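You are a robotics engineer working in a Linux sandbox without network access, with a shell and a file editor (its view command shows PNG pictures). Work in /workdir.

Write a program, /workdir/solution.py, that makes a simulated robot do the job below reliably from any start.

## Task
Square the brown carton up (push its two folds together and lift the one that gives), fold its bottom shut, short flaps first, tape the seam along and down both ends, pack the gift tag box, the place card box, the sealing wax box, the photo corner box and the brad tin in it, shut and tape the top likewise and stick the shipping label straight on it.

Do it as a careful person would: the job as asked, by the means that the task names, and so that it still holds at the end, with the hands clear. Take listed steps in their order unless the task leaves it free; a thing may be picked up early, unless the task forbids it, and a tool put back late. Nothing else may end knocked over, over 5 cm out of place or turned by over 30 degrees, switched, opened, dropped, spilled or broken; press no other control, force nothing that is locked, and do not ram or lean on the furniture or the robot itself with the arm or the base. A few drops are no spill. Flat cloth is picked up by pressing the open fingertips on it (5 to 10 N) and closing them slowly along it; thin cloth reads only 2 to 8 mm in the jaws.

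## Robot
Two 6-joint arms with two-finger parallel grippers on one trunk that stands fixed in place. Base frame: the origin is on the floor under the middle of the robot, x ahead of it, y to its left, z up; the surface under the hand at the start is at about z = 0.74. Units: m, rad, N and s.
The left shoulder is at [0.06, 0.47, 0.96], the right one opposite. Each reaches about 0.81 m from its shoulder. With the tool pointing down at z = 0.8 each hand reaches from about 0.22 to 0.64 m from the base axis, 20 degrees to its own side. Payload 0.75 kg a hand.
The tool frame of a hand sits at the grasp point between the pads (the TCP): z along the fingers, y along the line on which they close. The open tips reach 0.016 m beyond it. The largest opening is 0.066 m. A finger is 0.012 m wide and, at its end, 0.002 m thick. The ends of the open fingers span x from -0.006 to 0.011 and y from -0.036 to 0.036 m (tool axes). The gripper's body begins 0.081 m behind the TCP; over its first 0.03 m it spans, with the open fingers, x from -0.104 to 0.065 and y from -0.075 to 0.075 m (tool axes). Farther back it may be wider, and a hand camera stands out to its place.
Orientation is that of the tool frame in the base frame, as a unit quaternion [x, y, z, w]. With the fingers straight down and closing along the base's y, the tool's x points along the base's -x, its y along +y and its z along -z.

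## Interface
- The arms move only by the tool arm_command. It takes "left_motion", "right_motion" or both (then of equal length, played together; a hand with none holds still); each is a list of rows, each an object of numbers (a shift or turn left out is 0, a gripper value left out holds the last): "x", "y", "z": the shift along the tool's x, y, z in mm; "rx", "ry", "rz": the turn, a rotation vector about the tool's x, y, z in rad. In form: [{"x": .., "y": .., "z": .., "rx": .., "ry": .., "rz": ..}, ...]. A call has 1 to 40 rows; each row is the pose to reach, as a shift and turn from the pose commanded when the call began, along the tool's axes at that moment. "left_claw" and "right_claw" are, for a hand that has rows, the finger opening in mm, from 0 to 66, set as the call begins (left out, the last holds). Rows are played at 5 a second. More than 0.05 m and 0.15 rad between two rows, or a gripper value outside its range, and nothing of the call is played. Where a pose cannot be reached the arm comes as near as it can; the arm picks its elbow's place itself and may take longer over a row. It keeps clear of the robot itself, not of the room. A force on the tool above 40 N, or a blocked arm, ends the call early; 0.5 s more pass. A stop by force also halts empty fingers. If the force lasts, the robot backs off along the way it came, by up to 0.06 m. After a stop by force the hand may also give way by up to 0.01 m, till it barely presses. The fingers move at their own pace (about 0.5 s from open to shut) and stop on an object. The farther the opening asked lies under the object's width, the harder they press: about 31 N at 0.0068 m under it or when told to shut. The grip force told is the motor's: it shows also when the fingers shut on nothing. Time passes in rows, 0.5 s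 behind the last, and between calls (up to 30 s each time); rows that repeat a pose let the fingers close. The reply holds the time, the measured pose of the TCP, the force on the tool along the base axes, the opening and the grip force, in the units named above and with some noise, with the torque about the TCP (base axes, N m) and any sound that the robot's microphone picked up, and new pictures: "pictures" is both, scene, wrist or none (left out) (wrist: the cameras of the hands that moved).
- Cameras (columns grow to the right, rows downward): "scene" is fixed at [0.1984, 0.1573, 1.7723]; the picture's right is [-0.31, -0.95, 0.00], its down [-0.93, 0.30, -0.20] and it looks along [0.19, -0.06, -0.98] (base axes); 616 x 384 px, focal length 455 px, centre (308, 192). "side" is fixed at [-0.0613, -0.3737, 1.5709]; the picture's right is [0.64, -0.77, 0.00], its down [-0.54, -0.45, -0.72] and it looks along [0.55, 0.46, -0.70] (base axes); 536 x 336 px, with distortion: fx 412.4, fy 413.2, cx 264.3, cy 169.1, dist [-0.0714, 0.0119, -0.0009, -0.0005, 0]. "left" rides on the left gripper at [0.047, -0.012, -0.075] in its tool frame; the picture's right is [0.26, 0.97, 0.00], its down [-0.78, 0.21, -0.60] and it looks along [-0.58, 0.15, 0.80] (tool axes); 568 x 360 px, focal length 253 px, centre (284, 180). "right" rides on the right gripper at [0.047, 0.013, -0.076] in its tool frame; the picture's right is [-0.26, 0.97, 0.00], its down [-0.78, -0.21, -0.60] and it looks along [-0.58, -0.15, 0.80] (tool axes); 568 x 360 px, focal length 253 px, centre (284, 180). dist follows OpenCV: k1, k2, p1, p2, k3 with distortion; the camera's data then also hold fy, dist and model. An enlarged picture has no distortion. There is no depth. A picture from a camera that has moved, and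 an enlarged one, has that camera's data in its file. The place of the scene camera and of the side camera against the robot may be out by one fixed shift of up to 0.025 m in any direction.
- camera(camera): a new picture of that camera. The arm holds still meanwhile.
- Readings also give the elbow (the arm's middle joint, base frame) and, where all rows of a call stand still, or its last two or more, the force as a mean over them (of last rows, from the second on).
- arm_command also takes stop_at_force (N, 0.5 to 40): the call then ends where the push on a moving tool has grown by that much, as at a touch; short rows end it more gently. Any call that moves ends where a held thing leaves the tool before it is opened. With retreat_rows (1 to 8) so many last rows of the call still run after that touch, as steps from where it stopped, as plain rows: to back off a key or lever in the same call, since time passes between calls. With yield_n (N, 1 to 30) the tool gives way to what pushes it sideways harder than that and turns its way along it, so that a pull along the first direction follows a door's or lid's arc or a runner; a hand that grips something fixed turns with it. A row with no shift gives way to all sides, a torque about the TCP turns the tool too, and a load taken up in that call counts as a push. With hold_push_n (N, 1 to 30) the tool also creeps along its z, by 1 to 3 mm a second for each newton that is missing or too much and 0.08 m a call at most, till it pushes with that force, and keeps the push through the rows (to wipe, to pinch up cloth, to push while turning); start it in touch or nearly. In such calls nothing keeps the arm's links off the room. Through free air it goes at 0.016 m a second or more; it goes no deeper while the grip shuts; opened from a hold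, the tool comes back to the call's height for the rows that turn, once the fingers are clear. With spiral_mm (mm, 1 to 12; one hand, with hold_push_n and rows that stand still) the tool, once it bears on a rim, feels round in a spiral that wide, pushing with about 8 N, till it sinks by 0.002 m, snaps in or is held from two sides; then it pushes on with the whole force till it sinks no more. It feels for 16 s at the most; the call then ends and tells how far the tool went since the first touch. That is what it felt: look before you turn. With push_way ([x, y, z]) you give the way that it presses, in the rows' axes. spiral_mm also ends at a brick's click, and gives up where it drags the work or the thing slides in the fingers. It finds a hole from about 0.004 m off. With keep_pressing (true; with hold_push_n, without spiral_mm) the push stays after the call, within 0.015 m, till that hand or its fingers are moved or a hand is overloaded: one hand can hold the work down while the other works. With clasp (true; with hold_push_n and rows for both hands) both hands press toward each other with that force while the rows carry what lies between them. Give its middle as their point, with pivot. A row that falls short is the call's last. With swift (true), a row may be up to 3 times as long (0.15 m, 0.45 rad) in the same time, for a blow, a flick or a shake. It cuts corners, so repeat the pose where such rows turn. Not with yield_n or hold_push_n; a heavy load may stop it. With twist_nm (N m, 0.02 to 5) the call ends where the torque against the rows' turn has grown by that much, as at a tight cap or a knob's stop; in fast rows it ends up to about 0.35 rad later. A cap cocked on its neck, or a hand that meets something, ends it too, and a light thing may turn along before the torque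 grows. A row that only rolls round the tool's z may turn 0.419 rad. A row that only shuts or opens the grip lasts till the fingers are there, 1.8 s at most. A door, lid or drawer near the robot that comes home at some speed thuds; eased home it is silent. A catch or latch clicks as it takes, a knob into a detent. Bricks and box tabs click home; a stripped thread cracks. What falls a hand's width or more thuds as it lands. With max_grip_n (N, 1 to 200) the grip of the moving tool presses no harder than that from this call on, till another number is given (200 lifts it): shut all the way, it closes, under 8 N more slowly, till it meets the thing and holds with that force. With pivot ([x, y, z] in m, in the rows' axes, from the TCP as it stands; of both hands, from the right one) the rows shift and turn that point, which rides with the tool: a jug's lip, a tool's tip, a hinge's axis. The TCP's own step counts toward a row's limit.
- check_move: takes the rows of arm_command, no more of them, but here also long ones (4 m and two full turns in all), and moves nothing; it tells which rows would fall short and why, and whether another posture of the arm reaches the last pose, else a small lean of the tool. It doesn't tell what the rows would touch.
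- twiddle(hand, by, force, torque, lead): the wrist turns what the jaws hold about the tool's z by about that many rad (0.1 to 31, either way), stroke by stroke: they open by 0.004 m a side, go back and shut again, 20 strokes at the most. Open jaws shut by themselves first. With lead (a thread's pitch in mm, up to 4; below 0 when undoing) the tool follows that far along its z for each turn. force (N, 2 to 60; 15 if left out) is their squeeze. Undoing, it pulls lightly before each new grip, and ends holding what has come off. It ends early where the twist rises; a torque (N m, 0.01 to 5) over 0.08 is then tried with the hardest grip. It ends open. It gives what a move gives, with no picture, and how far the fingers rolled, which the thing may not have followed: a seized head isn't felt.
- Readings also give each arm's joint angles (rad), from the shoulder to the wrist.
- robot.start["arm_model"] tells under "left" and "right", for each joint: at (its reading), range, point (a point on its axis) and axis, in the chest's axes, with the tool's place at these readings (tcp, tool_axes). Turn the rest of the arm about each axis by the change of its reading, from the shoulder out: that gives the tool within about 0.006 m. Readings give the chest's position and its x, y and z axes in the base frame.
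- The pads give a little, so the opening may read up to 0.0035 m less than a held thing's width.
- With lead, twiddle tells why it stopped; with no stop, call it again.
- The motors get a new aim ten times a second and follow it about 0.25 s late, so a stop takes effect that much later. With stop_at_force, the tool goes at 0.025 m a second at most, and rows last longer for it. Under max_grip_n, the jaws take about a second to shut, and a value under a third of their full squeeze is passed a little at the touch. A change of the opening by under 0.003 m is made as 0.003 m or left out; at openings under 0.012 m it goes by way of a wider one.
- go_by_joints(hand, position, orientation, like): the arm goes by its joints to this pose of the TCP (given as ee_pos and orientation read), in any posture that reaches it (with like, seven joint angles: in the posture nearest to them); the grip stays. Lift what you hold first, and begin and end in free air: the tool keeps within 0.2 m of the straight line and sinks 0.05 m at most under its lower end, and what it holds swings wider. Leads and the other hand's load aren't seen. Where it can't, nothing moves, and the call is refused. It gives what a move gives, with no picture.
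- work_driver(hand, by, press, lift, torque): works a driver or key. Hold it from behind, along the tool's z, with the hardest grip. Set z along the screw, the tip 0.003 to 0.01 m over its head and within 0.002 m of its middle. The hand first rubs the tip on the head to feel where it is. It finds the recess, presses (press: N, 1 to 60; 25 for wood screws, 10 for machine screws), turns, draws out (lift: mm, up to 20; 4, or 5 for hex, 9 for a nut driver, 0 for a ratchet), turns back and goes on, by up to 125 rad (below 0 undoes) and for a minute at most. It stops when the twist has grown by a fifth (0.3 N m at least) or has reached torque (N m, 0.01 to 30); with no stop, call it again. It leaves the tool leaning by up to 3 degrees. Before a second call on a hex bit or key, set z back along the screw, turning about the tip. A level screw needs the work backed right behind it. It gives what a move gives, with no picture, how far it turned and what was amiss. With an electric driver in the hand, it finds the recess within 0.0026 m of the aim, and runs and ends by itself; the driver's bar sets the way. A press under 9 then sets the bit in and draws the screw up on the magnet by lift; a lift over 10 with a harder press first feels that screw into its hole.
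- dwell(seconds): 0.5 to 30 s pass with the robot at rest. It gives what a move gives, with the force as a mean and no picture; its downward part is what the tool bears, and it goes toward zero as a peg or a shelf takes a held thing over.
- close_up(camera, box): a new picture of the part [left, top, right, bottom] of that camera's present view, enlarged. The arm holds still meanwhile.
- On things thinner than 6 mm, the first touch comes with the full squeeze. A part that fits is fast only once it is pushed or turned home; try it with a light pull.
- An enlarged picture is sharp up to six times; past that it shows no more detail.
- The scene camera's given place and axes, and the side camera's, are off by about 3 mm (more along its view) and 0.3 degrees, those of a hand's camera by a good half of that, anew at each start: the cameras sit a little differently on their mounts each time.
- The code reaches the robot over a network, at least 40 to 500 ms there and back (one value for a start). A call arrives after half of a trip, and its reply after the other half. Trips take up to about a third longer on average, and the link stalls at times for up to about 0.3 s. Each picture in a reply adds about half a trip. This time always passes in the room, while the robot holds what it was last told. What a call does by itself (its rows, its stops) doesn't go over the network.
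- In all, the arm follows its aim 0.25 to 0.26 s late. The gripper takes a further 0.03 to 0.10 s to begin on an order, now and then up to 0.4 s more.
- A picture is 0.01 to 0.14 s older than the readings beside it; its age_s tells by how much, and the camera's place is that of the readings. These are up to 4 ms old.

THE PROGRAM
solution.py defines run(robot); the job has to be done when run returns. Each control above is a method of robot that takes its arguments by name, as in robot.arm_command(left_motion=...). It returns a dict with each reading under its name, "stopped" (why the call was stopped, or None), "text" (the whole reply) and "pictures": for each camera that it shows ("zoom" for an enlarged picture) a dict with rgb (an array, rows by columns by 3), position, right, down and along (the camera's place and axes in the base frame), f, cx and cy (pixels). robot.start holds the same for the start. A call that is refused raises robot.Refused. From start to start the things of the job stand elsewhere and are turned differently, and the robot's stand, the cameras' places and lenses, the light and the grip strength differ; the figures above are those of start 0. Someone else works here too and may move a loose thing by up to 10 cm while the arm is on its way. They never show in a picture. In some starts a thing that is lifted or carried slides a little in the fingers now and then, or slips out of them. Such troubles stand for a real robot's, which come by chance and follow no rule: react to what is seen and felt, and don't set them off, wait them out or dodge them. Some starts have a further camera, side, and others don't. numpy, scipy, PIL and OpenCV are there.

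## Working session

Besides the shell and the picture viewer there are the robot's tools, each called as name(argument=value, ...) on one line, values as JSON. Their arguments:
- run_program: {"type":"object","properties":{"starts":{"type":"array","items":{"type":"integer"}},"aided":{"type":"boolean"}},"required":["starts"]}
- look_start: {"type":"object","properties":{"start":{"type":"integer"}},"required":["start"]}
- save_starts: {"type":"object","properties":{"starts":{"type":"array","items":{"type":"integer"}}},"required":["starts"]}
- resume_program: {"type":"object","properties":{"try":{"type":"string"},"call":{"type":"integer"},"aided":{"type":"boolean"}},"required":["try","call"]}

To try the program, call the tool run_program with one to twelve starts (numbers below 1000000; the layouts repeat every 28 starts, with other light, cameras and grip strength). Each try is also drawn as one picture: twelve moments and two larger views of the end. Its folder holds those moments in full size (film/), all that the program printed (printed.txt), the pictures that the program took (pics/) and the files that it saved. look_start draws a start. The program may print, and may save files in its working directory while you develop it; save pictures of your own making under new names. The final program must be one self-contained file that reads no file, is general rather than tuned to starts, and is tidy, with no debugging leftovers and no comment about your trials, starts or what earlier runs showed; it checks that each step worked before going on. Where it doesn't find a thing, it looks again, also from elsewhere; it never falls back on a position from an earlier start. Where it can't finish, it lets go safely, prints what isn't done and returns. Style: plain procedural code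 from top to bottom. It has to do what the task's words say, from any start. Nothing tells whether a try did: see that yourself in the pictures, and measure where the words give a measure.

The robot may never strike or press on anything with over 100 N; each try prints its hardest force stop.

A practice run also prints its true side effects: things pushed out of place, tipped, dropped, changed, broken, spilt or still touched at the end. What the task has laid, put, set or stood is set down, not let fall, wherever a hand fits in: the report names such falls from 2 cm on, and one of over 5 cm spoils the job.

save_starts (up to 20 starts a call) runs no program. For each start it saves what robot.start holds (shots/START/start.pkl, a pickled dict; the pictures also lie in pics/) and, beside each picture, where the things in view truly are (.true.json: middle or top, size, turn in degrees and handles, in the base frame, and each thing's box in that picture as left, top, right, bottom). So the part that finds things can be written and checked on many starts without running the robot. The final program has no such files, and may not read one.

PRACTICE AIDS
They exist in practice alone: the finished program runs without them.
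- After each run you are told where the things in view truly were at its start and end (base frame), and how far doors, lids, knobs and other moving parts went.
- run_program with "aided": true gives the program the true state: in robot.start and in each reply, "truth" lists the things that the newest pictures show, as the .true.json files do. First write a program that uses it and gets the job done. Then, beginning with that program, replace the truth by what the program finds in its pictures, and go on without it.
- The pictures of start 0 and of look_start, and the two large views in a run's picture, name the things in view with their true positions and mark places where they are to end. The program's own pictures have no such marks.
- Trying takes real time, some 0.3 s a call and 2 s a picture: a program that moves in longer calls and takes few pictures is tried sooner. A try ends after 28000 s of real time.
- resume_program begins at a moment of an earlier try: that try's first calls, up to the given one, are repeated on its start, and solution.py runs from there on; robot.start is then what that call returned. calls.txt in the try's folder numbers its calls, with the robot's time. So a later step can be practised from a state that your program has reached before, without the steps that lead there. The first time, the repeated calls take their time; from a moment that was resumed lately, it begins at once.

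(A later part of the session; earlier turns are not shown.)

```bash
cd /workdir; cat src/p3_camera.py
```

```text
# ------------------------------------------------------------------ cameras

CAMERA = {}     # for each camera: the correction of its pose, and its colour balance
MAT_SIZE, MAT_GRID, MAT_TOP = (0.45, 0.6), 0.05, TABLE + 0.0005
MAT_COLOUR = np.array([-0.35, -0.27, np.log(135)])
SURVEY = [[0.6, 0.2, 1.6, 0.0, 1.45, -0.5], [1.2, 0.6, 1.4, -0.8, 1.3, -1.2], [1.0, 0.3, 1.45, 0.4, 1.4, 0.9],
          [0.2, 0.3, 2.1, 2.0, 0.8, 1.4], [1.2, 0.7, 1.3, 2.0, -0.9, 1.3], [0.2, 0.4, 1.9, -1.9, -0.9, -2.3]]


def camera_pose(picture):
    """Where a picture was truly taken from."""
    name, told = picture['camera'], picture['told']
    if name in SIDE:
        q = picture['joints']
        return forward(name, q + ARM[name]['offset']) @ inverse(nominal(name, q)) @ told @ CAMERA[name]['error']
    return told @ CAMERA[name]['error']


def take(name, box=None):
    """A picture from a camera, or an enlarged part of one."""
    if box is None:
        shot = call('camera', camera=name)['pictures'][name]
    else:
        shot = call('close_up', camera=name, box=[int(round(v)) for v in box])['pictures']['zoom']
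    picture = dict(camera=name, rgb=np.asarray(shot['rgb']), f=shot['f'], centre=np.array([shot['cx'], shot['cy']]) - 0.5,
                   told=pose(shot['position'], frame(shot['along'], np.asarray(shot['right']))),
                   joints=joints(name) if name in SIDE else None)
    CAMERA.setdefault(name, dict(error=np.eye(4), balance=None))
    picture['pose'] = camera_pose(picture)
    if box is None:
        CAMERA[name]['whole'] = picture
    return picture


def project(picture, points):
    p = (np.asarray(points, float) - picture['pose'][:3, 3]) @ picture['pose'][:3, :3]
    return picture['centre'] + picture['f'] * p[..., :2] / np.maximum(p[..., 2:], 0.01)


def look_at(points, margin=0.03):
    """An enlarged picture of these points from the scene camera."""
    whole = CAMERA['scene']['whole']
    size = np.array(whole['rgb'].shape[1::-1])
    u = project(whole, points)
    pad = margin * whole['f'] / np.linalg.norm(np.mean(points, 0) - whole['pose'][:3, 3])
    half = size / 2 * np.clip(((np.ptp(u, axis=0) + 2 * pad) / size).max(), 1 / 6, 1)
    middle = np.clip((u.min(0) + u.max(0)) / 2, half, size - half)
    return take('scene', np.r_[middle - half, middle + half])


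def sample(picture, image, points, outside=0):
    """The values of an image at the places where these points show."""
    u = project(picture, points)
    return ndimage.map_coordinates(image, [u[..., 1], u[..., 0]], order=1, cval=outside)


def colours(picture, blur=0.8):
    """Redness and blueness against green, and brightness, as logarithms, with the camera's cast taken out."""
    rgb = np.log(cv2.GaussianBlur(picture['rgb'].astype(np.float32), (0, 0), blur) + 3)
    raw = np.dstack([rgb[..., 0] - rgb[..., 1], rgb[..., 2] - rgb[..., 1], rgb[..., 1]])
    balance = CAMERA[picture['camera']]['balance']
    return np.moveaxis(raw - (0 if balance is None else balance.astype(np.float32)), 2, 0)


def is_mat(picture):
    red, blue, light = colours(picture, 1.5)
    return (red < -0.13) & (red > -0.62) & (blue < -0.11) & (light > 3.3)


def balance_on_mat(pictures):
    CAMERA[pictures[0]['camera']]['balance'] = None
    seen = np.hstack([colours(p, 1.5)[:, ndimage.binary_erosion(is_mat(p), iterations=2)] for p in pictures])
    if seen.shape[1] < 500:
        raise Failed('the cutting mat is not to be seen')
    CAMERA[pictures[0]['camera']]['balance'] = np.median(seen, axis=1) - MAT_COLOUR


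def grid_marks(picture, most=700):
    """Points on the mat's bold lines, as rays in the camera's axes, and the lines' directions there."""
    grey = np.log(picture['rgb'].astype(np.float32).sum(2) + 10)

    def slope(order, sigma=1.0):
        return ndimage.gaussian_filter(grey, sigma, order=order)

    xx, yy, xy = slope((0, 2)), slope((2, 0)), slope((1, 1))
    bend = (xx + yy) / 2 - np.hypot((xx - yy) / 2, xy)
    double = np.where(bend < 0, bend ** 2, 0) * np.exp(1j * np.arctan2(2 * xy, xx - yy))
    along = np.angle(ndimage.gaussian_filter(double.real, 2) + 1j * ndimage.gaussian_filter(double.imag, 2)) / 2
    nx, ny = -np.sin(along), np.cos(along)
    off = -(slope((0, 1)) * nx + slope((1, 0)) * ny) / np.minimum(bend, -1e-6)
    inside = ndimage.binary_erosion(ndimage.binary_closing(is_mat(picture), iterations=2), iterations=3)
    v, u = np.nonzero(inside & (np.abs(off) < 0.6) & (bend < -0.004))
    bold = np.argsort(bend[v, u])[:int(0.35 * len(u))]
    pick = bold[::len(bold) // most + 1]
    v, u = v[pick], u[pick]
    spots = np.c_[u + (off * nx)[v, u], v + (off * ny)[v, u]]
    return (np.c_[(spots - picture['centre']) / picture['f'], np.ones(len(u))],
            np.c_[np.cos(along[v, u]), np.sin(along[v, u]), np.zeros(len(u))])


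def on_mat(picture, rays):
    """Where rays meet the mat, and how far away that is."""
    C = camera_pose(picture)
    d = rays @ C[:3, :3].T
    reach = (C[2, 3] - MAT_TOP) / np.maximum(-d[:, 2], 0.05)
    return C[:2, 3] + d[:, :2] * reach[:, None], reach


def line_slant(picture):
    """For each mark, its line's angle to the nearer axis of the grid, and which coordinate the line fixes."""
    rays, along = picture['marks']
    d = on_mat(picture, rays + 0.002 * along)[0] - on_mat(picture, rays)[0]
    return wrap(np.arctan2(d[:, 1], d[:, 0]), np.pi / 2), (np.abs(d[:, 0]) > np.abs(d[:, 1])).astype(int)


def sort_marks(picture, mat):
    """Keep the marks that run along the grid."""
    slant, axis = line_slant(picture)
    rays = picture['marks'][0]
    keep = (np.abs(slant) < 0.15) & (np.linalg.norm(on_mat(picture, rays)[0] - mat, axis=1) < 0.5)
    picture['lines'] = rays[keep], axis[keep]


def line_phase(picture):
    """Where the lines lie within a square of the grid, in both directions, as sums of complex turns."""
    rays, axis = picture['lines']
    wave = np.exp(2j * np.pi * on_mat(picture, rays)[0] / MAT_GRID)
    return np.array([wave[axis == k, k].sum() for k in (0, 1)])


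def phase_shift(phase):
    return np.angle(phase) / (2 * np.pi) * MAT_GRID


def line_misses(picture, crossing=None):
    """How far each mark is from a line of the grid, in pixels; with no crossing given, only the lines' spacing counts."""
    rays, axis = picture['lines']
    spots, reach = on_mat(picture, rays)
    spots = spots - (phase_shift(line_phase(picture)) if crossing is None else crossing)
    return wrap(spots[np.arange(len(axis)), axis], MAT_GRID) / reach * picture['f']


def adjust(misses, start, spread, softness):
    """Fit values that are known to within spread, heeding no miss that is far over softness."""
    x = start / spread
    for _ in range(4):
        r = misses(x * spread) / softness
        J = np.array([(misses((x + 1e-4 * e) * spread) / softness - r) / 1e-4 for e in np.eye(len(x))]).T
        J[np.abs(J).max(1) > 1e4] = 0
        for _ in range(8):
            weight = 0.2 / (1 + r * r) ** 2
            step = -np.linalg.solve(J.T @ (J * weight[:, None]) + np.eye(len(x)), J.T @ (weight * r) + x)
            x, r = x + step, r + J @ step
    return x * spread


def find_mat(picture):
    xs, ys = np.arange(0, 1.2, 0.005), np.arange(-0.8, 0.8, 0.005)
    green = sample(picture, is_mat(picture).astype(float), corners(xs, ys, (TABLE,))).reshape(len(xs), len(ys))
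    share = ndimage.uniform_filter(green, [round(side / 0.005) for side in MAT_SIZE])
    i, j = np.nonzero(share > share.max() - 0.002)
    return np.array([xs[i].mean(), ys[j].mean()])


def calibrate_arm(hand, views, mat):
    """Find an arm's joint offsets and its stand from its camera's views of the mat. Gives a crossing of the grid."""
    spread = np.array([0.02, 0.008, 0.008, 0.04, 0.04, 0.05] + [0.0012] * 3 + [0.003] * 3 + [0.008, 0.008, 0.002, 0.1, 0.1])
    foot = pose(SHOULDER[hand] - 0.12 * Z)

    def over_views(measure):
        def misses(x):
            ARM[hand]['offset'] = x[:6]
            CAMERA[hand]['error'] = pose(x[6:9], turn_by(x[9:12]))
            MOUNT[hand] = foot @ pose(x[14] * Z, turn_by([x[12], x[13], 0])) @ inverse(foot)
            return np.concatenate([measure(view, x[15:]) for view in views])
        return misses

    x = np.zeros(17)
    for softness in (0.15, 0.05):
        x = adjust(over_views(lambda view, _: line_slant(view)[0]), x, spread, softness)
    for view in views:
        sort_marks(view, mat)
    for softness in (3, 1):
        x = adjust(over_views(lambda view, _: line_misses(view)), x, spread, softness)
    x[15:] = phase_shift(sum(line_phase(view) for view in views))
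    for softness in (6, 2, 0.6, 0.3):
        x = adjust(over_views(line_misses), x, spread, softness)
    over_views(line_misses)(x)
    return x[15:], sum(np.sum(np.abs(line_misses(view, x[15:])) < 1.5) > max(80, 0.45 * len(view['lines'][1])) for view in views)


def calibrate_scene(picture, views, mat, crossing):
    """Find where the scene camera truly is, from the same grid; the mat's outline tells which square is which."""
    spread = np.array([0.02] * 3 + [0.005] * 3)
    told = picture['told'][:3, :3]

    def use(x):
        CAMERA['scene']['error'] = pose(x[:3] @ told, turn_by(x[3:]))
        for seen in [picture, CAMERA['scene']['whole']] + views:
            seen['pose'] = camera_pose(seen)

    def misses(x):
        use(x)
        return line_misses(picture, crossing)

    def phase(height):
        use(np.r_[0, 0, height, 0, 0, 0])
        return line_phase(picture)

    sort_marks(picture, mat)
    height = max(np.arange(-0.04, 0.041, 0.005), key=lambda h: np.abs(phase(h)).sum())
    shift = wrap(crossing - phase_shift(phase(height)), MAT_GRID)
    spots = corners(mat[0] + np.arange(-0.3, 0.3, 0.007), mat[1] + np.arange(-0.38, 0.38, 0.007), (TABLE,))
    near = sum(sample(view, is_mat(view) - 1.0 * (colours(view)[0] > 0.15), spots) for view in views)
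    green = is_mat(picture) - 1.0 * (colours(picture)[0] > 0.15)

    def likeness(x):
        use(x)
        return near @ sample(picture, green, spots)

    squares = corners((-MAT_GRID, 0, MAT_GRID), (-MAT_GRID, 0, MAT_GRID), (0,))
    x = max((np.r_[shift + step[:2], height, 0, 0, 0] for step in squares), key=likeness)
    for softness in (3, 1, 0.5):
        x = adjust(misses, x, spread, softness)
    return np.mean(np.abs(misses(x)) < 1)


def join_arms(crossings):
    """Shift the arms' stands so that both see the grid in the same place."""
    apart = wrap(crossings['left'] - crossings['right'], MAT_GRID)
    for hand, side in SIDE.items():
        MOUNT[hand] = shifted(MOUNT[hand], np.r_[-side * apart / 2, 0])
    return crossings['left'] - apart / 2


def survey(hand, mat, nudge):
    """Calibrate one arm from pictures of the mat."""
    views = []
    for q in SURVEY:
        travel(hand, q + np.array([nudge, 0, 0, 0, 0, nudge]))
        views.append(take(hand))
    park(hand)
    balance_on_mat(views)
    for view in views:
        view['marks'] = grid_marks(view)
    before = ARM[hand]['offset']
    crossing, good = calibrate_arm(hand, views, mat)
    ARM[hand]['q'] = ARM[hand]['q'] + ARM[hand]['offset'] - before
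    return crossing, good, views


def calibrate():
    """Bring both arms and the scene camera into the frame of the cutting mat's grid."""
    BLOCKS['unknown'] = [((0.9, 0, 0), 0.8, 2, 0.82), ((0.95, 0, 0), 0.3, 0.4, 1.05)]
    park()
    whole = take('scene')
    balance_on_mat([whole])
    mat = find_mat(whole)
    picture = look_at(corners(mat[0] + np.array([-0.22, 0.22]), mat[1] + np.array([-0.3, 0.3]), (TABLE,)), 0)
    balance_on_mat([picture])
    picture['marks'] = grid_marks(picture)
    crossings, views = {}, []
    for hand in SIDE:
        for nudge in (0, 0.15, -0.15):
            crossings[hand], good, seen = survey(hand, mat, nudge)
            if good >= 5:
                break
        else:
            raise Failed(f'the {hand} arm could not be calibrated')
        views += seen
    if calibrate_scene(picture, views, mat, join_arms(crossings)) < 0.4:
        raise Failed('the scene camera could not be calibrated')
    STATE['mat'] = find_mat(whole)
```

```bash
cd /workdir; cat src/p4_seeing.py
```

```text
# ------------------------------------------------------------------ seeing

SPOT = {}       # for each thing, where it was last seen: x, y and turn in degrees
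PALETTE = dict(grey=(0.04, -0.08), card=(0.26, -0.4), wood=(0.53, -0.63), orange=(0.45, -1.0), mat=(-0.35, -0.27),
               green=(-0.17, -0.36), pink=(0.21, -0.03), red=(0.85, -0.2), blue=(-0.22, 0.24))
# For each thing to pack: length, width, height and the colours of its box.
ITEMS = {'place card box': (0.095, 0.055, 0.03, 'pink red'), 'gift tag box': (0.09, 0.052, 0.028, 'green mat'),
         'sealing wax box': (0.1, 0.04, 0.024, 'red'), 'photo corner box': (0.06, 0.045, 0.026, 'blue'),
         'brad tin': (0.046, 0.046, 0.022, 'card wood orange')}
TRAY_FLOOR, LABEL_HEIGHT, GUN_MIDDLE = 0.745, 0.815, 0.769
LENGTH, BREADTH, HEIGHT, FLAP = 0.227, 0.153, 0.096, (0.076, 0.072)
# For each way the carton rests: the turn of its axes (length, breadth, toward the open end) and its middle's height.
STANCES = {'lying': (rot(X, -np.pi / 2), TABLE + BREADTH / 2 + 0.001), 'inverted': (np.eye(3), 0.864), 'upright': (np.eye(3), 0.791)}


def share(picture, names):
    """For each pixel, how far it has one of the named colours, from 0 to 1."""
    if 'shares' not in picture:
        red, blue, light = colours(picture)
        far = np.array([(red - r) ** 2 + (blue - b) ** 2 for r, b in PALETTE.values()])
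        weight = np.exp((far.min(0) - far) / 0.015)
        lit = np.clip((light - 3.2) / 0.4, 0, 1)
        shares = picture['shares'] = dict(zip(PALETTE, weight / weight.sum(0) * lit))
        bright = np.clip((light - 4.75) / 0.3, 0, 1)
        shares['white'] = shares['grey'] * bright
        shares['dark'] = 1 - lit + (shares['grey'] + shares['pink']) * (1 - bright)
        shares['pink'] = shares['pink'] * bright
    return sum(picture['shares'][name] for name in names.split())


def clue(picture, names):
    """For each pixel: 1 where it has one of these colours, -1 where it hasn't, 0 where the robot may hide it."""
    return 2 * share(picture, names) - 1 + (0 if 'dark' in names else share(picture, 'dark'))


def paint(picture, parts):
    """An image of which part shows where. A part is (number, points of a convex body); later ones cover earlier ones."""
    image = np.zeros(picture['rgb'].shape[:2], np.uint8)
    for number, points in parts:
        cv2.fillConvexPoly(image, cv2.convexHull(np.round(16 * project(picture, points)).astype(np.int32)), number, shift=4)
    return image


def agreement(picture, parts, clues):
    """How well the parts agree with the clues, one for each number: in sum, and as a mean from -1 to 1."""
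    image = paint(picture, parts)
    u, v, w, h = cv2.boundingRect(image)
    image = image[v:v + h, u:u + w]
    total = sum(float(field[v:v + h, u:u + w][image == k + 1].sum()) for k, field in enumerate(clues))
    return total, total / max(np.count_nonzero(image), 1)


def climb(score, x, steps, rounds=5):
    """Search from x for the highest score, in ever finer steps."""
    x = np.array(x, float)
    best = score(x)
    for moves in (np.diag(steps)[np.flatnonzero(steps)] / 2 ** k for k in range(rounds)):
        for _ in range(15):
            start = x
            for move in list(moves) + [None]:
                for trial in [2 * x - start] if move is None else [x + move, x - move]:
                    value = score(trial)
                    if value > best:
                        best, x = value, trial
                        break
            if x is start:
                break
    return x


def on_plane(picture, pixels, z):
    """The points at this height that show at these pixels."""
    C = picture['pose']
    d = ((np.asarray(pixels) - picture['centre']) / picture['f']) @ C[:3, :2].T + C[:3, 2]
    return C[:3, 3] + d * (z - C[2, 3]) / np.minimum(d[..., 2:], -0.01)


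def scan(picture, model, clues, guess, reach, turns):
    """The place within reach of the guess, and the turn, at which a model agrees best with the clues."""
    found = []
    small = [cv2.resize(field.astype(np.float32), None, fx=0.5, fy=0.5, interpolation=cv2.INTER_AREA) for field in clues]
    z = np.mean(model(guess)[-1][1][:, 2])
    middle = on_plane(picture, np.array(picture['rgb'].shape[1::-1]) / 2, z)
    for turn in turns:
        image = paint(picture, model(np.r_[middle[:2], guess[2] + turn, guess[3:]]))[::2, ::2]
        u, v, w, h = cv2.boundingRect(image)
        anchor = np.clip((project(picture, middle) / 2 - [u, v]).astype(int), 0, [w - 1, h - 1])
        score = sum(cv2.filter2D(field, -1, (image[v:v + h, u:u + w] == k + 1).astype(np.float32), anchor=tuple(anchor.tolist()),
                                 borderType=cv2.BORDER_CONSTANT) for k, field in enumerate(small))
        spots = on_plane(picture, 2 * np.stack(np.indices(score.shape)[::-1], -1), z)[..., :2]
        score[np.linalg.norm(spots - guess[:2], axis=2) > reach] = -1e9
        found.append((score.max(), np.r_[spots.reshape(-1, 2)[score.argmax()], guess[2] + turn, guess[3:]]))
    return max(found, key=lambda option: option[0])[1]


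def disc(x, y, radius, heights):
    return np.array([[x + radius * np.cos(a), y + radius * np.sin(a), z] for a in np.arange(16) * np.pi / 8 for z in heights])


def shape_of(name):
    """A thing's parts in its own frame, and the colours that they show in."""
    if name == 'tape gun':
        return [(1, corners((-0.19, -0.062), (-0.037, -0.017), (0.757, 0.781))), (2, disc(0, 0, 0.053, (0.748, 0.797))),
                (1, disc(0, 0, 0.037, (0.798,)))], ['blue', 'orange wood card']
    if name == 'label':
        return [(1, corners((-0.025, 0.08), (-0.052, 0.052), (LABEL_HEIGHT,))),
                (2, corners((-0.057, 0.057), (-0.038, 0.038), (LABEL_HEIGHT,)))], ['dark', 'white']
    if name == 'tray':
        return [(1, corners((-0.145, 0.145), (-0.1, 0.1), (TABLE, 0.751)))], ['card white pink red blue green']
    length, breadth, height, paints = ITEMS[name]
    a, b, top = length / 2, breadth / 2, TRAY_FLOOR + height
    if length == breadth:
        return [(1, disc(0, 0, a + 0.01, (top,))), (2, disc(0, 0, a - 0.0055, (top,)))], [paints, 'white']
    return [(1, corners((-a, a), (-b, b), (TRAY_FLOOR, top))),
            (2, corners((0.0065 - a, a - 0.0065), (0.0065 - b, b - 0.0065), (top,)))], [paints, 'white']


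def find(name, picture, guess, reach=0.0, swing=0):
    """Where a thing is in a picture, within reach and swing of the guess, and how well it matches there."""
    parts, paints = shape_of(name)
    clues = [clue(picture, names) for names in paints]

    def model(spot):
        return [(number, apply(placed(spot), points)) for number, points in parts]

    if reach:
        guess = scan(picture, model, clues, np.array(guess, float), reach, np.arange(-swing, swing + 1, 8))
    spot = climb(lambda x: agreement(picture, model(x), clues)[0], guess, [0.004, 0.004, 4 * (name != 'brad tin')])
    return spot, agreement(picture, model(spot), clues)[1]


def around(spot, reach, top=0.8):
    return corners(spot[0] + np.array([-reach, reach]), spot[1] + np.array([-reach, reach]), (TABLE, top))


def part_of(spot, x, y, a, b, top, turn=0):
    """A box to keep clear of, given in the frame of a thing."""
    return (*apply(placed(spot), [x, y, 0])[:2], spot[2] + turn), a, b, top


def remember(name, spot):
    SPOT[name] = np.array(spot, float)
    if name == 'tape gun':
        BLOCKS[name] = [part_of(spot, 0, 0, 0.052, 0.022, 0.802, turn) for turn in (0, 45, 90, 135)] + [
            part_of(spot, -0.126, -0.027, 0.066, 0.012, 0.784), part_of(spot, 0.075, -0.043, 0.045, 0.03, 0.798)]
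    elif name == 'label':
        BLOCKS['feeder'] = [part_of(spot, 0.026, 0, 0.062, 0.062, LABEL_HEIGHT)]
    elif name == 'tray':
        BLOCKS[name] = [part_of(spot, 0, 0, 0.145, 0.1, 0.752)]
    else:
        length, breadth, height, _ = ITEMS[name]
        BLOCKS[name] = [part_of(spot, 0, 0, length / 2, breadth / 2, TRAY_FLOOR + height)]


def look_for(name, guess=None, reach=0.13, swing=40):
    """Find a thing with the scene camera: first widely, then close up; if need be once more, with the hands away."""
    guess = SPOT[name] if guess is None else guess
    size = np.abs(np.vstack([points for _, points in shape_of(name)[0]])[:, :2]).max()
    for wider in (0, 0.1):
        spot = find(name, look_at(around(guess, reach + wider + size / 2), 0), guess, reach + wider, swing)[0]
        picture = look_at(np.vstack([apply(placed(spot), points) for _, points in shape_of(name)[0]]), 0.04)
        spot, match = find(name, picture, spot, 0.03, 8)
        if match > 0.3:
            return remember(name, spot)
        park(*[hand for hand in SIDE if not len(ARM[hand]['held'])])
    raise Failed(f'the {name} is not to be seen')


def find_leaflet():
    """Keep clear of the leaflet that stands on the far side of the mat: all that is white there."""
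    mat = STATE['mat']
    picture = CAMERA['scene']['whole']
    spots = corners(mat[0] + np.arange(0.05, 0.3, 0.005), mat[1] + np.arange(-0.24, 0.24, 0.005), (TABLE,))
    white = spots[sample(picture, ndimage.minimum_filter(share(picture, 'white'), 3), spots) > 0.5]
    if len(white) < 50:
        return
    near, turn = max((np.percentile((white[:, :2] - mat) @ heading(t)[:2], 0.5), t) for t in range(-30, 31, 3))
    BLOCKS['leaflet'] = [part_of((*mat, turn), near + 0.1 + 0.3 * rise, 0, 0.1, 0.22, TABLE + rise + 0.09) for rise in (0, 0.09, 0.18)]


def carton_parts(stance, x):
    """The carton's panels. x holds its spot, the angle between its walls and how far each flap of the open end is shut."""
    if stance == 'flat':
        return [(1, apply(placed(x), corners((-0.185, 0.185), (-0.123, 0.123), (TABLE, TABLE + 0.009))))]
    axes, middle = STANCES[stance]
    side = BREADTH * heading(min(x[3], 91) if stance == 'lying' else x[3])
    ring = np.array([-LENGTH * X - side, LENGTH * X - side, LENGTH * X + side, -LENGTH * X + side]) / 2
    T = placed(x, middle - (stance == 'lying') * (BREADTH - side[1]) / 2) @ pose([0, 0, 0], axes)
    panels = []
    for k in range(4):
        edge = ring[[k, (k + 1) % 4]]
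        inward = np.cross(Z, unit(edge[1] - edge[0]))
        hinge = edge + 0.004 * unit(edge[1] - edge[0]) * [[1], [-1]]
        panels.append(np.vstack([edge + HEIGHT / 2 * Z, edge - HEIGHT / 2 * Z]))
        for end, angle in ((1, x[4 + k] * DEG), (-1, np.pi / 2 * STATE['taped'])):
            out = FLAP[k % 2] * (end * Z * np.cos(angle) + inward * np.sin(angle))
            panels.append(np.vstack([hinge, hinge + out]) + end * HEIGHT / 2 * Z)
    return [(1, apply(T, panel)) for panel in panels]


def card_clue(picture):
    """Where a picture shows the carton. Before the mat, all that is brown is taken for it."""
    mat = paint(picture, [(1, corners(*[m + np.array([0.01 - s / 2, s / 2 - 0.01]) for m, s in zip(STATE['mat'], MAT_SIZE)], (TABLE,)))])
    others = paint(picture, [(1, apply(placed(spot), corners((-a - 0.004, a + 0.004), (-b - 0.004, b + 0.004), (TABLE, top))))
                             for name in ('tray', 'tape gun') for spot, a, b, top in BLOCKS.get(name, [])])
    first = CAMERA['scene']['whole']
    behind = sample(first, share(first, 'card'), on_plane(picture, np.stack(np.indices(mat.shape)[::-1], -1), TABLE))
    brown = np.where(mat, share(picture, 'card wood orange'), share(picture, 'card') * (1 - behind) - 0.4 * share(picture, 'wood'))
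    return brown * (others == 0) - share(picture, 'mat green blue') - 0.5 * share(picture, 'white')


def fit_carton(pictures, stance, guess, reach, swing):
    """The carton's spot, wall angle and flap angles in these pictures, and how well it matches there: as a mean and in sum."""
    clues = [[card_clue(picture)] for picture in pictures]
    area = sum(np.count_nonzero(paint(picture, carton_parts(stance, guess))) for picture in pictures)
    spread = np.array([10] + [20] * 4)

    def score(x):
        parts = carton_parts(stance, x)
        seen = sum(agreement(picture, parts, fields)[0] for picture, fields in zip(pictures, clues))
        return seen / area - 0.002 * np.sum(((x - guess)[3:] / spread) ** 2)

    x = guess
    if reach:
        x = scan(pictures[0], lambda y: carton_parts(stance, y), clues[0], guess, reach, np.arange(-swing, swing + 1, 6))
    x = climb(score, x, [0.008, 0.008, 4] + [0] * 5, 2)
    x = climb(score, x, [0.004, 0.004, 2] + [8 * (stance != 'flat')] * 5, 4)
    total, match = agreement(pictures[0], carton_parts(stance, x), clues[0])
    return x, match, total


def at(spot, along, across, z):
    """A point given along the carton (to the left), across it (away from the robot) and by its height."""
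    return np.r_[spot[:2], z] + along * heading(spot[2]) + across * heading(spot[2] - 90)


def expect_carton(stance, spot, flaps=None, wall=90):
    """Note how the carton rests. Its flaps count from the right-hand wall's end on: long, short, long, short."""
    SPOT['carton'] = np.r_[spot[:3], wall, SPOT['carton'][4:] if flaps is None else flaps]
    STATE['stance'] = stance
    body = apply(inverse(placed(spot)), np.vstack([points for _, points in carton_parts(stance, SPOT['carton'])]))
    low, high = body.min(0), body.max(0)
    BLOCKS['carton'] = [part_of(spot, *(low + high)[:2] / 2, *(high - low)[:2] / 2, high[2])]


def see_carton(reach=0.12, swing=18, walls=()):
    """Find the carton near where it is expected. Gives its spot, its walls' angle and its flaps' angles."""
    stance, guess = STATE['stance'], SPOT['carton']
    for wider in (0, 0.1):
        picture = look_at(around(guess, 0.14 + reach / 2 + wider, BLOCKS['carton'][0][3]), 0)
        seen, match, _ = max((fit_carton([picture], stance, np.r_[guess[:3], wall, guess[4:]], reach + wider, swing + 300 * wider)
                              for wall in walls or guess[3:4]), key=lambda fit: fit[2])
        if np.linalg.norm((seen - guess)[:2]) > 0.04:
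            picture = look_at(around(seen, 0.18, BLOCKS['carton'][0][3]), 0)
            seen, match, _ = fit_carton([picture], stance, np.r_[seen[:4], guess[4:]], 0, 0)
        if match > 0.35:
            expect_carton(stance, seen, wall=seen[3])
            return seen
        park(*[hand for hand in SIDE if not len(ARM[hand]['held'])])
    raise Failed('the carton is not to be seen')


def look_round():
    """Find all the things of the job."""
    x, y = STATE['mat']
    STATE['taped'] = False
    look_for('tape gun', (x, y - 0.28, 0), 0.2)
    look_for('label', (x - 0.05, y - 0.45, 0), 0.2, 56)
    picture = look_at(around((x - 0.03, y + 0.35), 0.2), 0)
    for name in ITEMS:
        remember(name, find(name, picture, (x - 0.03, y + 0.35, 0), 0.22, 40)[0])
    remember('tray', find('tray', picture, np.r_[np.median([SPOT[name][:2] for name in ITEMS], 0), 0], 0.08, 16)[0])
    find_leaflet()
    del BLOCKS['unknown']
    expect_carton('flat', (x - 0.04, y, 90), np.zeros(4))
    see_carton(0.2, 42)
```

```bash
cd /workdir; cat src/p5_carton.py src/p9_run.py; cat dev/dbg.py
```

```text
# ------------------------------------------------------------------ squaring and turning the carton

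PLACE = {}      # where on the table each part of the job is done


def apart(a, b):
    """How far two spots of the carton are from each other, a degree counting as 2 mm."""
    return np.linalg.norm(np.subtract(a[:2], b[:2])) + 0.002 * abs(a[2] - b[2])


def come_near(stations, opening):
    """Bring both hands to the first of their stations, which is in free air."""
    for hand, way in together(stations).items():
        approach(hand, way)
    jaws(left=opening, right=opening)


def still_there():
    """With the hands near it, see whether the carton has stayed where it was."""
    before = SPOT['carton']
    return apart(see_carton(), before) < 0.012


def rise(*hands, by=0.1):
    for hand in hands:
        push(hand, np.zeros(3))
    go(**{hand: shifted(aim(hand), by * Z) for hand in hands})


def clasp(spot, across, z, turned, off):
    """Both hands flat on the carton's end walls, so far off them, having turned it away from the robot by so much."""
    a = heading(spot[2])
    forth = rot(a, turned * DEG) @ heading(spot[2] - 90)
    poses = {}
    for hand, side in SIDE.items():
        R = frame(-side * a * np.cos(10 * DEG) + forth * np.sin(10 * DEG), forth)
        poses[hand] = pose(at(spot, side * (LENGTH / 2 + off), across, z) - R @ [-0.004, 0, 0.015], R)
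    return poses


def clasp_spare(spot, across, z):
    ways = together([clasp(spot, across, z, 0, 0.02), clasp(spot, across, z, 0, -0.008), clasp(spot, across, 0.915, 90, 0)])
    return min(spare(hand, way, 0.046, ('carton',)) for hand, way in ways.items())


def plan_middle():
    """Choose the place between the tray and the tape gun where the carton is turned over."""
    near = max(STATE['mat'][0] - MAT_SIZE[0] / 2 + 0.08, 0.4)
    spots = [np.array([x, SPOT['tray'][1] - y, 90]) for x in near + np.arange(0, 0.07, 0.02) for y in np.arange(0.24, 0.33, 0.01)]
    PLACE['middle'] = max(spots, key=lambda spot: clasp_spare(spot, 0, 0.853) - 0.5 * spot[0])


def flat_room(spot):
    edge = apply(placed(spot), shell((-0.185, 0.185), (-0.123, 0.123), (0.745, 0.746), 0.03))
    return clearance(edge, ('table', 'carton'))


def slide_flat(goal):
    """Press two fingertips on the flat carton and slide it to the goal."""
    spot = SPOT['carton'][:3]
    blends = [(np.minimum(1, t * move), np.minimum(1, t * turn)) for move, turn in ((1, 1), (1, 2), (2, 1))
              for t in [np.linspace(0, 1, 9)]]
    path = max((spot + (goal - spot) * np.c_[move, move, turn] for move, turn in blends), key=lambda way: min(map(flat_room, way[1:])))
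    ways = {}
    for hand, side in SIDE.items():
        points = [at(step, 0.07 * side, 0, TABLE + 0.012) for step in path]
        points = [points[0] + 0.06 * Z, points[0] + 0.012 * Z] + points
        ways[hand] = choose(hand, [[touch(p, tool(bearing(points[6] - SHOULDER[hand]) + turn, tilt)) for p in points]
                                   for tilt in (25, 35, 45) for turn in (0, 20 * side)], 0, ('table', 'carton'))
        approach(hand, ways[hand])
    jaws(left=0, right=0)
    if not still_there():
        return
    go(**{hand: way[1] for hand, way in ways.items()})
    for hand in SIDE:
        push(hand, -6 * Z)
    go(0.008, **{hand: way[2] for hand, way in ways.items()})
    go(0.012, **{hand: way[3:] for hand, way in ways.items()})
    rise(*SIDE, by=0.08)
    expect_carton('flat', goal)


def fold_tool(spot, hand, tilt, turn=0):
    return tool(spot[2] + 90 + 90 * SIDE[hand] + turn, tilt, -90 * SIDE[hand])


def folds(spot, angle, squeeze=0.0, slid=0.0, height=0.7488):
    """Where the fingertips hold the two folds with the walls at this angle, if they aim into them by squeeze."""
    across, sunk = -0.025 - squeeze / 2, np.interp(angle, (20, 60, 100, 130), (0, 0.005, 0.005, 0))
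    low = TABLE + np.interp(angle, (25, 70), (0.0025, 0.0055))
    high = max(height, 0.7435 - sunk + 0.15 * np.sin(angle * DEG))
    return dict(left=at(spot, 0.18 + slid - squeeze, across, low + squeeze / 5),
                right=at(spot, -0.042 + slid + squeeze - 0.15 * np.cos(angle * DEG), across, high + squeeze / 5))


def fold_ways(spot, hand, angle=0, height=0.7488):
    """Ways for a hand to come down beside its fold."""
    p = folds(spot, angle, -0.012 * (angle > 0), 0, height)[hand] + 0.012 * (hand == 'left') * heading(spot[2])
    return [[tip(p + up * Z, fold_tool(spot, hand, tilt, turn)) for up in (0.08, 0.014, 0)]
            for turn in (0, 15 * SIDE[hand]) for tilt in ((33, 30) if hand == 'left' else (30, 26))]


def fold_room(spot):
    return min(flat_room(spot), *[room(hand, fold_ways(spot, hand)[1][2:], 0, ('table', 'carton')) for hand in SIDE])


def open_out(height):
    """Push the two folds together, lift the right one, which gives, and take it well over the top, as it springs back."""
    spot, start = SPOT['carton'][:3], SPOT['carton'][3] * (STATE['stance'] == 'lying')
    if start:
        spot = np.r_[at(spot, 0.075 * np.cos(start * DEG) - 0.07, 0, 0)[:2], spot[2]]
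    a, drift = heading(spot[2]), np.clip(PLACE['middle'][1] - spot[1] - 0.07, -0.06, 0) * (start < 60)
    ways = {hand: choose(hand, fold_ways(spot, hand, start, height), 0, ('table', 'carton'), 0.04) for hand in SIDE}
    high = choose('right', [[tip(folds(spot, angle, 0, drift)['right'], fold_tool(spot, 'right', 45, turn)) for angle in (90, 150)]
                            for turn in (0, -15, -30)], 0, ('carton',))[0]

    def hands(angles, squeezes):
        stations = []
        for angle, squeeze in np.broadcast(angles, squeezes):
            tips = folds(spot, angle, squeeze / 1000, drift * np.interp(angle, (60, 90), (0, 1)), height)
            lean = between(ways['right'][-1], high, np.interp(angle, (max(start, 30), 130), (0, 1)))
            stations.append(dict(left=tip(tips['left'], ways['left'][-1][:3, :3]), right=tip(tips['right'], lean[:3, :3])))
        return together(stations)

    def span():
        return np.linalg.norm(apply(actual('left'), FINGERTIP) - apply(actual('right'), FINGERTIP))

    approach('left', ways['left'])
    approach('right', ways['right'] + hands([90, 150], 0)['right'])
    jaws(left=0, right=0)
    if not still_there():
        return
    go(0.015, **{hand: way[1] for hand, way in ways.items()})
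    let_down(0.005, **{hand: way[2] for hand, way in ways.items()})
    if not start:
        go(0.004, left=hands([0], 4)['left'])
        go(0.005, **hands([0], 14))
        flat = span()
        go(0.01, **hands([4, 6, 8, 10, 12, 15, 18, 21, 25], [15, 16, 17, 18, 18, 15, 12, 10, 8]))
        if not 0.004 < flat - span() < 0.015:
            go(0.01, **hands([15, 8, 3, 0, 0], [10, 10, 10, 6, -3]))
            return rise(*SIDE, by=0.08)
    go(0.012, **hands(np.r_[np.arange(start or 29, 94, 3), 95], 4))
    go(0.02, left=[shifted(aim('left'), 0.01 * a + 0.03 * Z), shifted(aim('left'), 0.14 * a + 0.18 * Z)])
    go(0.015, right=hands([*range(100, 151, 5), 152, 152, *range(145, 94, -5)], 2)['right']
       + [shifted(hands([92], 0)['right'][0], 0.05 * Z - 0.02 * a)])
    expect_carton('lying', np.r_[at(spot, 0.07 + drift, 0, 0)[:2], spot[2]])


def square_up():
    plan_middle()
    x = PLACE['middle'][0]
    goal = max((np.array([x, y, 90]) for y in SPOT['tray'][1] - np.arange(0.3, 0.37, 0.005)),
               key=lambda spot: fold_room(spot) + 0.1 * flat_room(spot))
    for height in (0.7488, 0.7488, 0.7503, 0.7473, 0.7488, 0.7515, 0.746):
        for _ in range(4 * (STATE['stance'] == 'flat')):
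            if apart(SPOT['carton'], goal) < 0.02 and fold_room(SPOT['carton']) > min(0.005, fold_room(goal) - 0.002):
                break
            slide_flat(goal)
            see_carton()
        open_out(height)
        park()
        if STATE['stance'] == 'flat':
            see_carton()
            continue
        seen = see_carton(walls=(90, 70, 40, 8))
        if seen[3] > 82:
            return
        if seen[3] < 10:
            expect_carton('flat', seen)
            see_carton()
    raise Failed('the carton did not open out')


def turn_over(across, z, goal, goal_z, top):
    """Clasp the carton by its end walls and give it a quarter turn. The goal is where the clasped points end up."""
    for _ in range(3):
        spot = SPOT['carton'][:3]
        start = np.r_[at(spot, 0, across, 0)[:2], spot[2]]
        stations = [clasp(start, 0, z + 0.12, 0, 0.035), clasp(start, 0, z, 0, 0.018), clasp(start, 0, z, 0, -0.008),
                    clasp(start, 0, top, 0, -0.008)]
        stations += [clasp(start + (goal - start) * t / 90, 0, top, t, -0.008) for t in range(5, 91, 5)]
        stations += [clasp(goal, 0, goal_z, 90, -0.008), clasp(goal, 0, goal_z, 90, 0.025), clasp(goal, 0, goal_z + 0.13, 90, 0.04)]
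        come_near(stations, 0.046)
        if still_there():
            break
    go(**stations[1])
    settle(*SIDE)
    go(0.005, **stations[2])
    go(0.015, **together(stations[3:-3]))
    go(0.008, **together(stations[-3:-1]))
    go(**stations[-1])
    park()


def stand_on_top():
    goal = PLACE['middle']
    turn_over(0, 0.853, goal + [0.025, 0, 0], 0.864, 0.92)
    expect_carton('inverted', goal - [0.01, 0, 0])
    see_carton()


# ------------------------------------------------------------------ the job

STEPS = [(calibrate, 'calibrating'), (look_round, 'finding the things'), (square_up, 'squaring the carton up'),
         (stand_on_top, 'standing it on its top')]


def run(robot):
    begin(robot)
    for number, (step, _) in enumerate(STEPS):
        try:
            step()
        except (Failed, robot.Refused) as why:
            print(f'Stopped: {why}. Not done: ' + ', '.join(name for _, name in STEPS[number:]))
            return


# ================================================================== development overlay
import pickle, os, glob, time, traceback, json
from PIL import Image
np.set_printoptions(precision=3, suppress=True, linewidth=220, legacy='1.25')
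DEV = dict(calls=0, truth={}, pics=[], shows=[], t0=time.time(), stage='')
_call, _take, _fit_carton, _find, _play, _hop = call, take, fit_carton, find, play, hop
def clock(): return STATE['readings'].get('clock', 0)
def log(*a):
    with open('log.txt', 'a') as f: print('%4.0f' % clock(), *a, file=f)
    if a[0] in ('FAILED', 'DONE'): print(*a)
def call(control, **k):
    DEV['calls'] += 1
    r = _call(control, **k)
    for t in r.get('truth') or []: DEV['truth'][t['name']] = dict(t, when=DEV['calls'])
    if r.get('stopped'): log('STOP', control, r['stopped'][:75], *[f"{h[0]} {np.round(apply(actual(h), FINGERTIP) * 1000).astype(int)} F{np.round(r[h + '_wrist_force']).astype(int)}" for h in SIDE])
    elif 'short by' in r.get('text', ''): log('SHORT', [s for s in r['text'].split('\n') if 'short by' in s][0][:110])
    for s in r.get('text', '').split('\n'):
        if s.startswith('heard'): log(s[:70])
    return r
def take(name, box=None):
    p = _take(name, box); p['n'] = len(DEV['pics'])
    DEV['pics'].append(dict({k: v for k, v in p.items() if k != 'rgb'}, jpg=cv2.imencode('.webp', p['rgb'], [cv2.IMWRITE_WEBP_QUALITY, 98])[1], stage=DEV['stage'], clock=clock(), tools={h: actual(h) for h in SIDE}, spots=dict(SPOT)))
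    return p
def show(p, parts, text):
    im = p['rgb'].copy()
    if parts:
        L = paint(p, parts); im[cv2.dilate(L, np.ones((2, 2), np.uint8)) != cv2.erode(L, np.ones((2, 2), np.uint8))] = (255, 0, 255)
    cv2.putText(im, f"{p.get('n')} t{clock():.0f} {text}", (4, 22), 0, 0.7, (255, 255, 0), 2)
    DEV['shows'].append(1); Image.fromarray(im).save('show_%03d.jpg' % len(DEV['shows']), quality=88)
def fresh(name):
    t = DEV['truth'].get(name); return t if t and t['when'] >= DEV['calls'] - 1 else None
def flaps():
    return {n.split()[2][0] + n.split()[3][0]: round(t['now']) for n, t in DEV['truth'].items() if n.endswith(('flap', 'left wall')) and fresh(n) and abs(t.get('now', 0)) > 3}
def fit_carton(pictures, stance, guess, reach, swing):
    x, m, tot = _fit_carton(pictures, stance, guess, reach, swing); t = fresh('brown carton')
    log('carton', pictures[0]['n'], stance, np.round(x[:2] * 1000).astype(int), np.round(x[2], 1), np.round(x[3:]).astype(int), 'm%.2f' % m, 'd', np.round((x - guess)[:2] * 1000).astype(int), flaps() or '')
    show(pictures[0], carton_parts(stance, x), stance); return x, m, tot
def find(name, picture, guess, reach=0.0, swing=0):
    s, m = _find(name, picture, guess, reach, swing)
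    if reach < 0.1 or m < 0.45 or DEV['stage'] != 'look_round' or name in ITEMS:
        if DEV['stage'] != 'look_round' or m < 0.45 or name in ('tape gun', 'label', 'tray'):
            log(name, picture['camera'], picture['n'], np.round(s[:2] * 1000).astype(int), np.round(s[2], 1), 'm%.2f' % m)
            show(picture, [(k, apply(placed(s), q)) for k, q in shape_of(name)[0]], name)
    return s, m
def play(paths, hold=0, **o):
    _play(paths, hold, **o)
    with open('moves.txt', 'a') as f:
        for h in paths: print('%6.1f' % clock(), DEV['calls'], h[0], np.round(apply(aim(h), FINGERTIP) * 1000).astype(int), 'err', np.round((apply(actual(h), FINGERTIP) - apply(aim(h), FINGERTIP)) * 1000, 1), 'push', np.round(ARM[h]['push'][1], 0), 'F', np.round(STATE['readings'][h + '_wrist_force']), 'w%.1f' % (width(h) * 1000), file=f)
def peek(points, text='', margin=0.03): show(look_at(np.atleast_2d(points), margin), None, text)
KEEP = ['STATE', 'ARM', 'BLOCKS', 'CAMERA', 'MOUNT', 'SPOT', 'PLACE'] + [n for n in ('GUN',) if n in globals()]
def mark(name):
    robot = STATE.pop('robot'); os.makedirs('marks', exist_ok=True)
    for c in CAMERA.values():
        if 'whole' in c: c['whole'].pop('shares', None)
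    STATE['readings'].pop('pictures', None)
    pickle.dump(({k: globals()[k] for k in KEEP}, DEV['calls']), open(f'marks/{clock():07.1f}_{name}.pkl', 'wb')); STATE['robot'] = robot
    log('MARK', name, 'call', DEV['calls'], 'real %.0f' % (time.time() - DEV['t0']))
def run(robot):
    begin(robot); first = 0; names = [s.__name__ for s, _ in STEPS]
    if robot.start.get('clock', 1) > 0:
        f = [f for f in glob.glob(f'/workdir/runs/{RESUME[0]}/marks/*_{RESUME[1]}.pkl')][0]; saved, DEV['calls'] = pickle.load(open(f, 'rb'))
        for k, v in saved.items(): globals()[k].update(v)
        STATE['robot'] = robot; first = names.index(RESUME[1]); log('resumed', f, robot.start.get('clock'))
    try:
        for step, _ in STEPS[first:]:
            DEV['stage'] = step.__name__
            if step.__name__ == UNTIL: break
            if step.__name__ != 'calibrate': mark(step.__name__)
            step()
            if step.__name__ == 'calibrate': log('offsets', *[np.round(ARM[h]['offset'] / DEG, 1) for h in SIDE], 'mat', STATE['mat'])
        else: DEV['stage'] = 'end'
        mark(DEV['stage'])
        log('DONE')
    except (Failed, robot.Refused) as why:
        log('FAILED', DEV['stage'], str(why)[:80], [f'{f.name}:{f.lineno}' for f in traceback.extract_tb(why.__traceback__)][1:])
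    finally:
        pickle.dump(DEV['pics'], open('pics.pkl', 'wb'))
```

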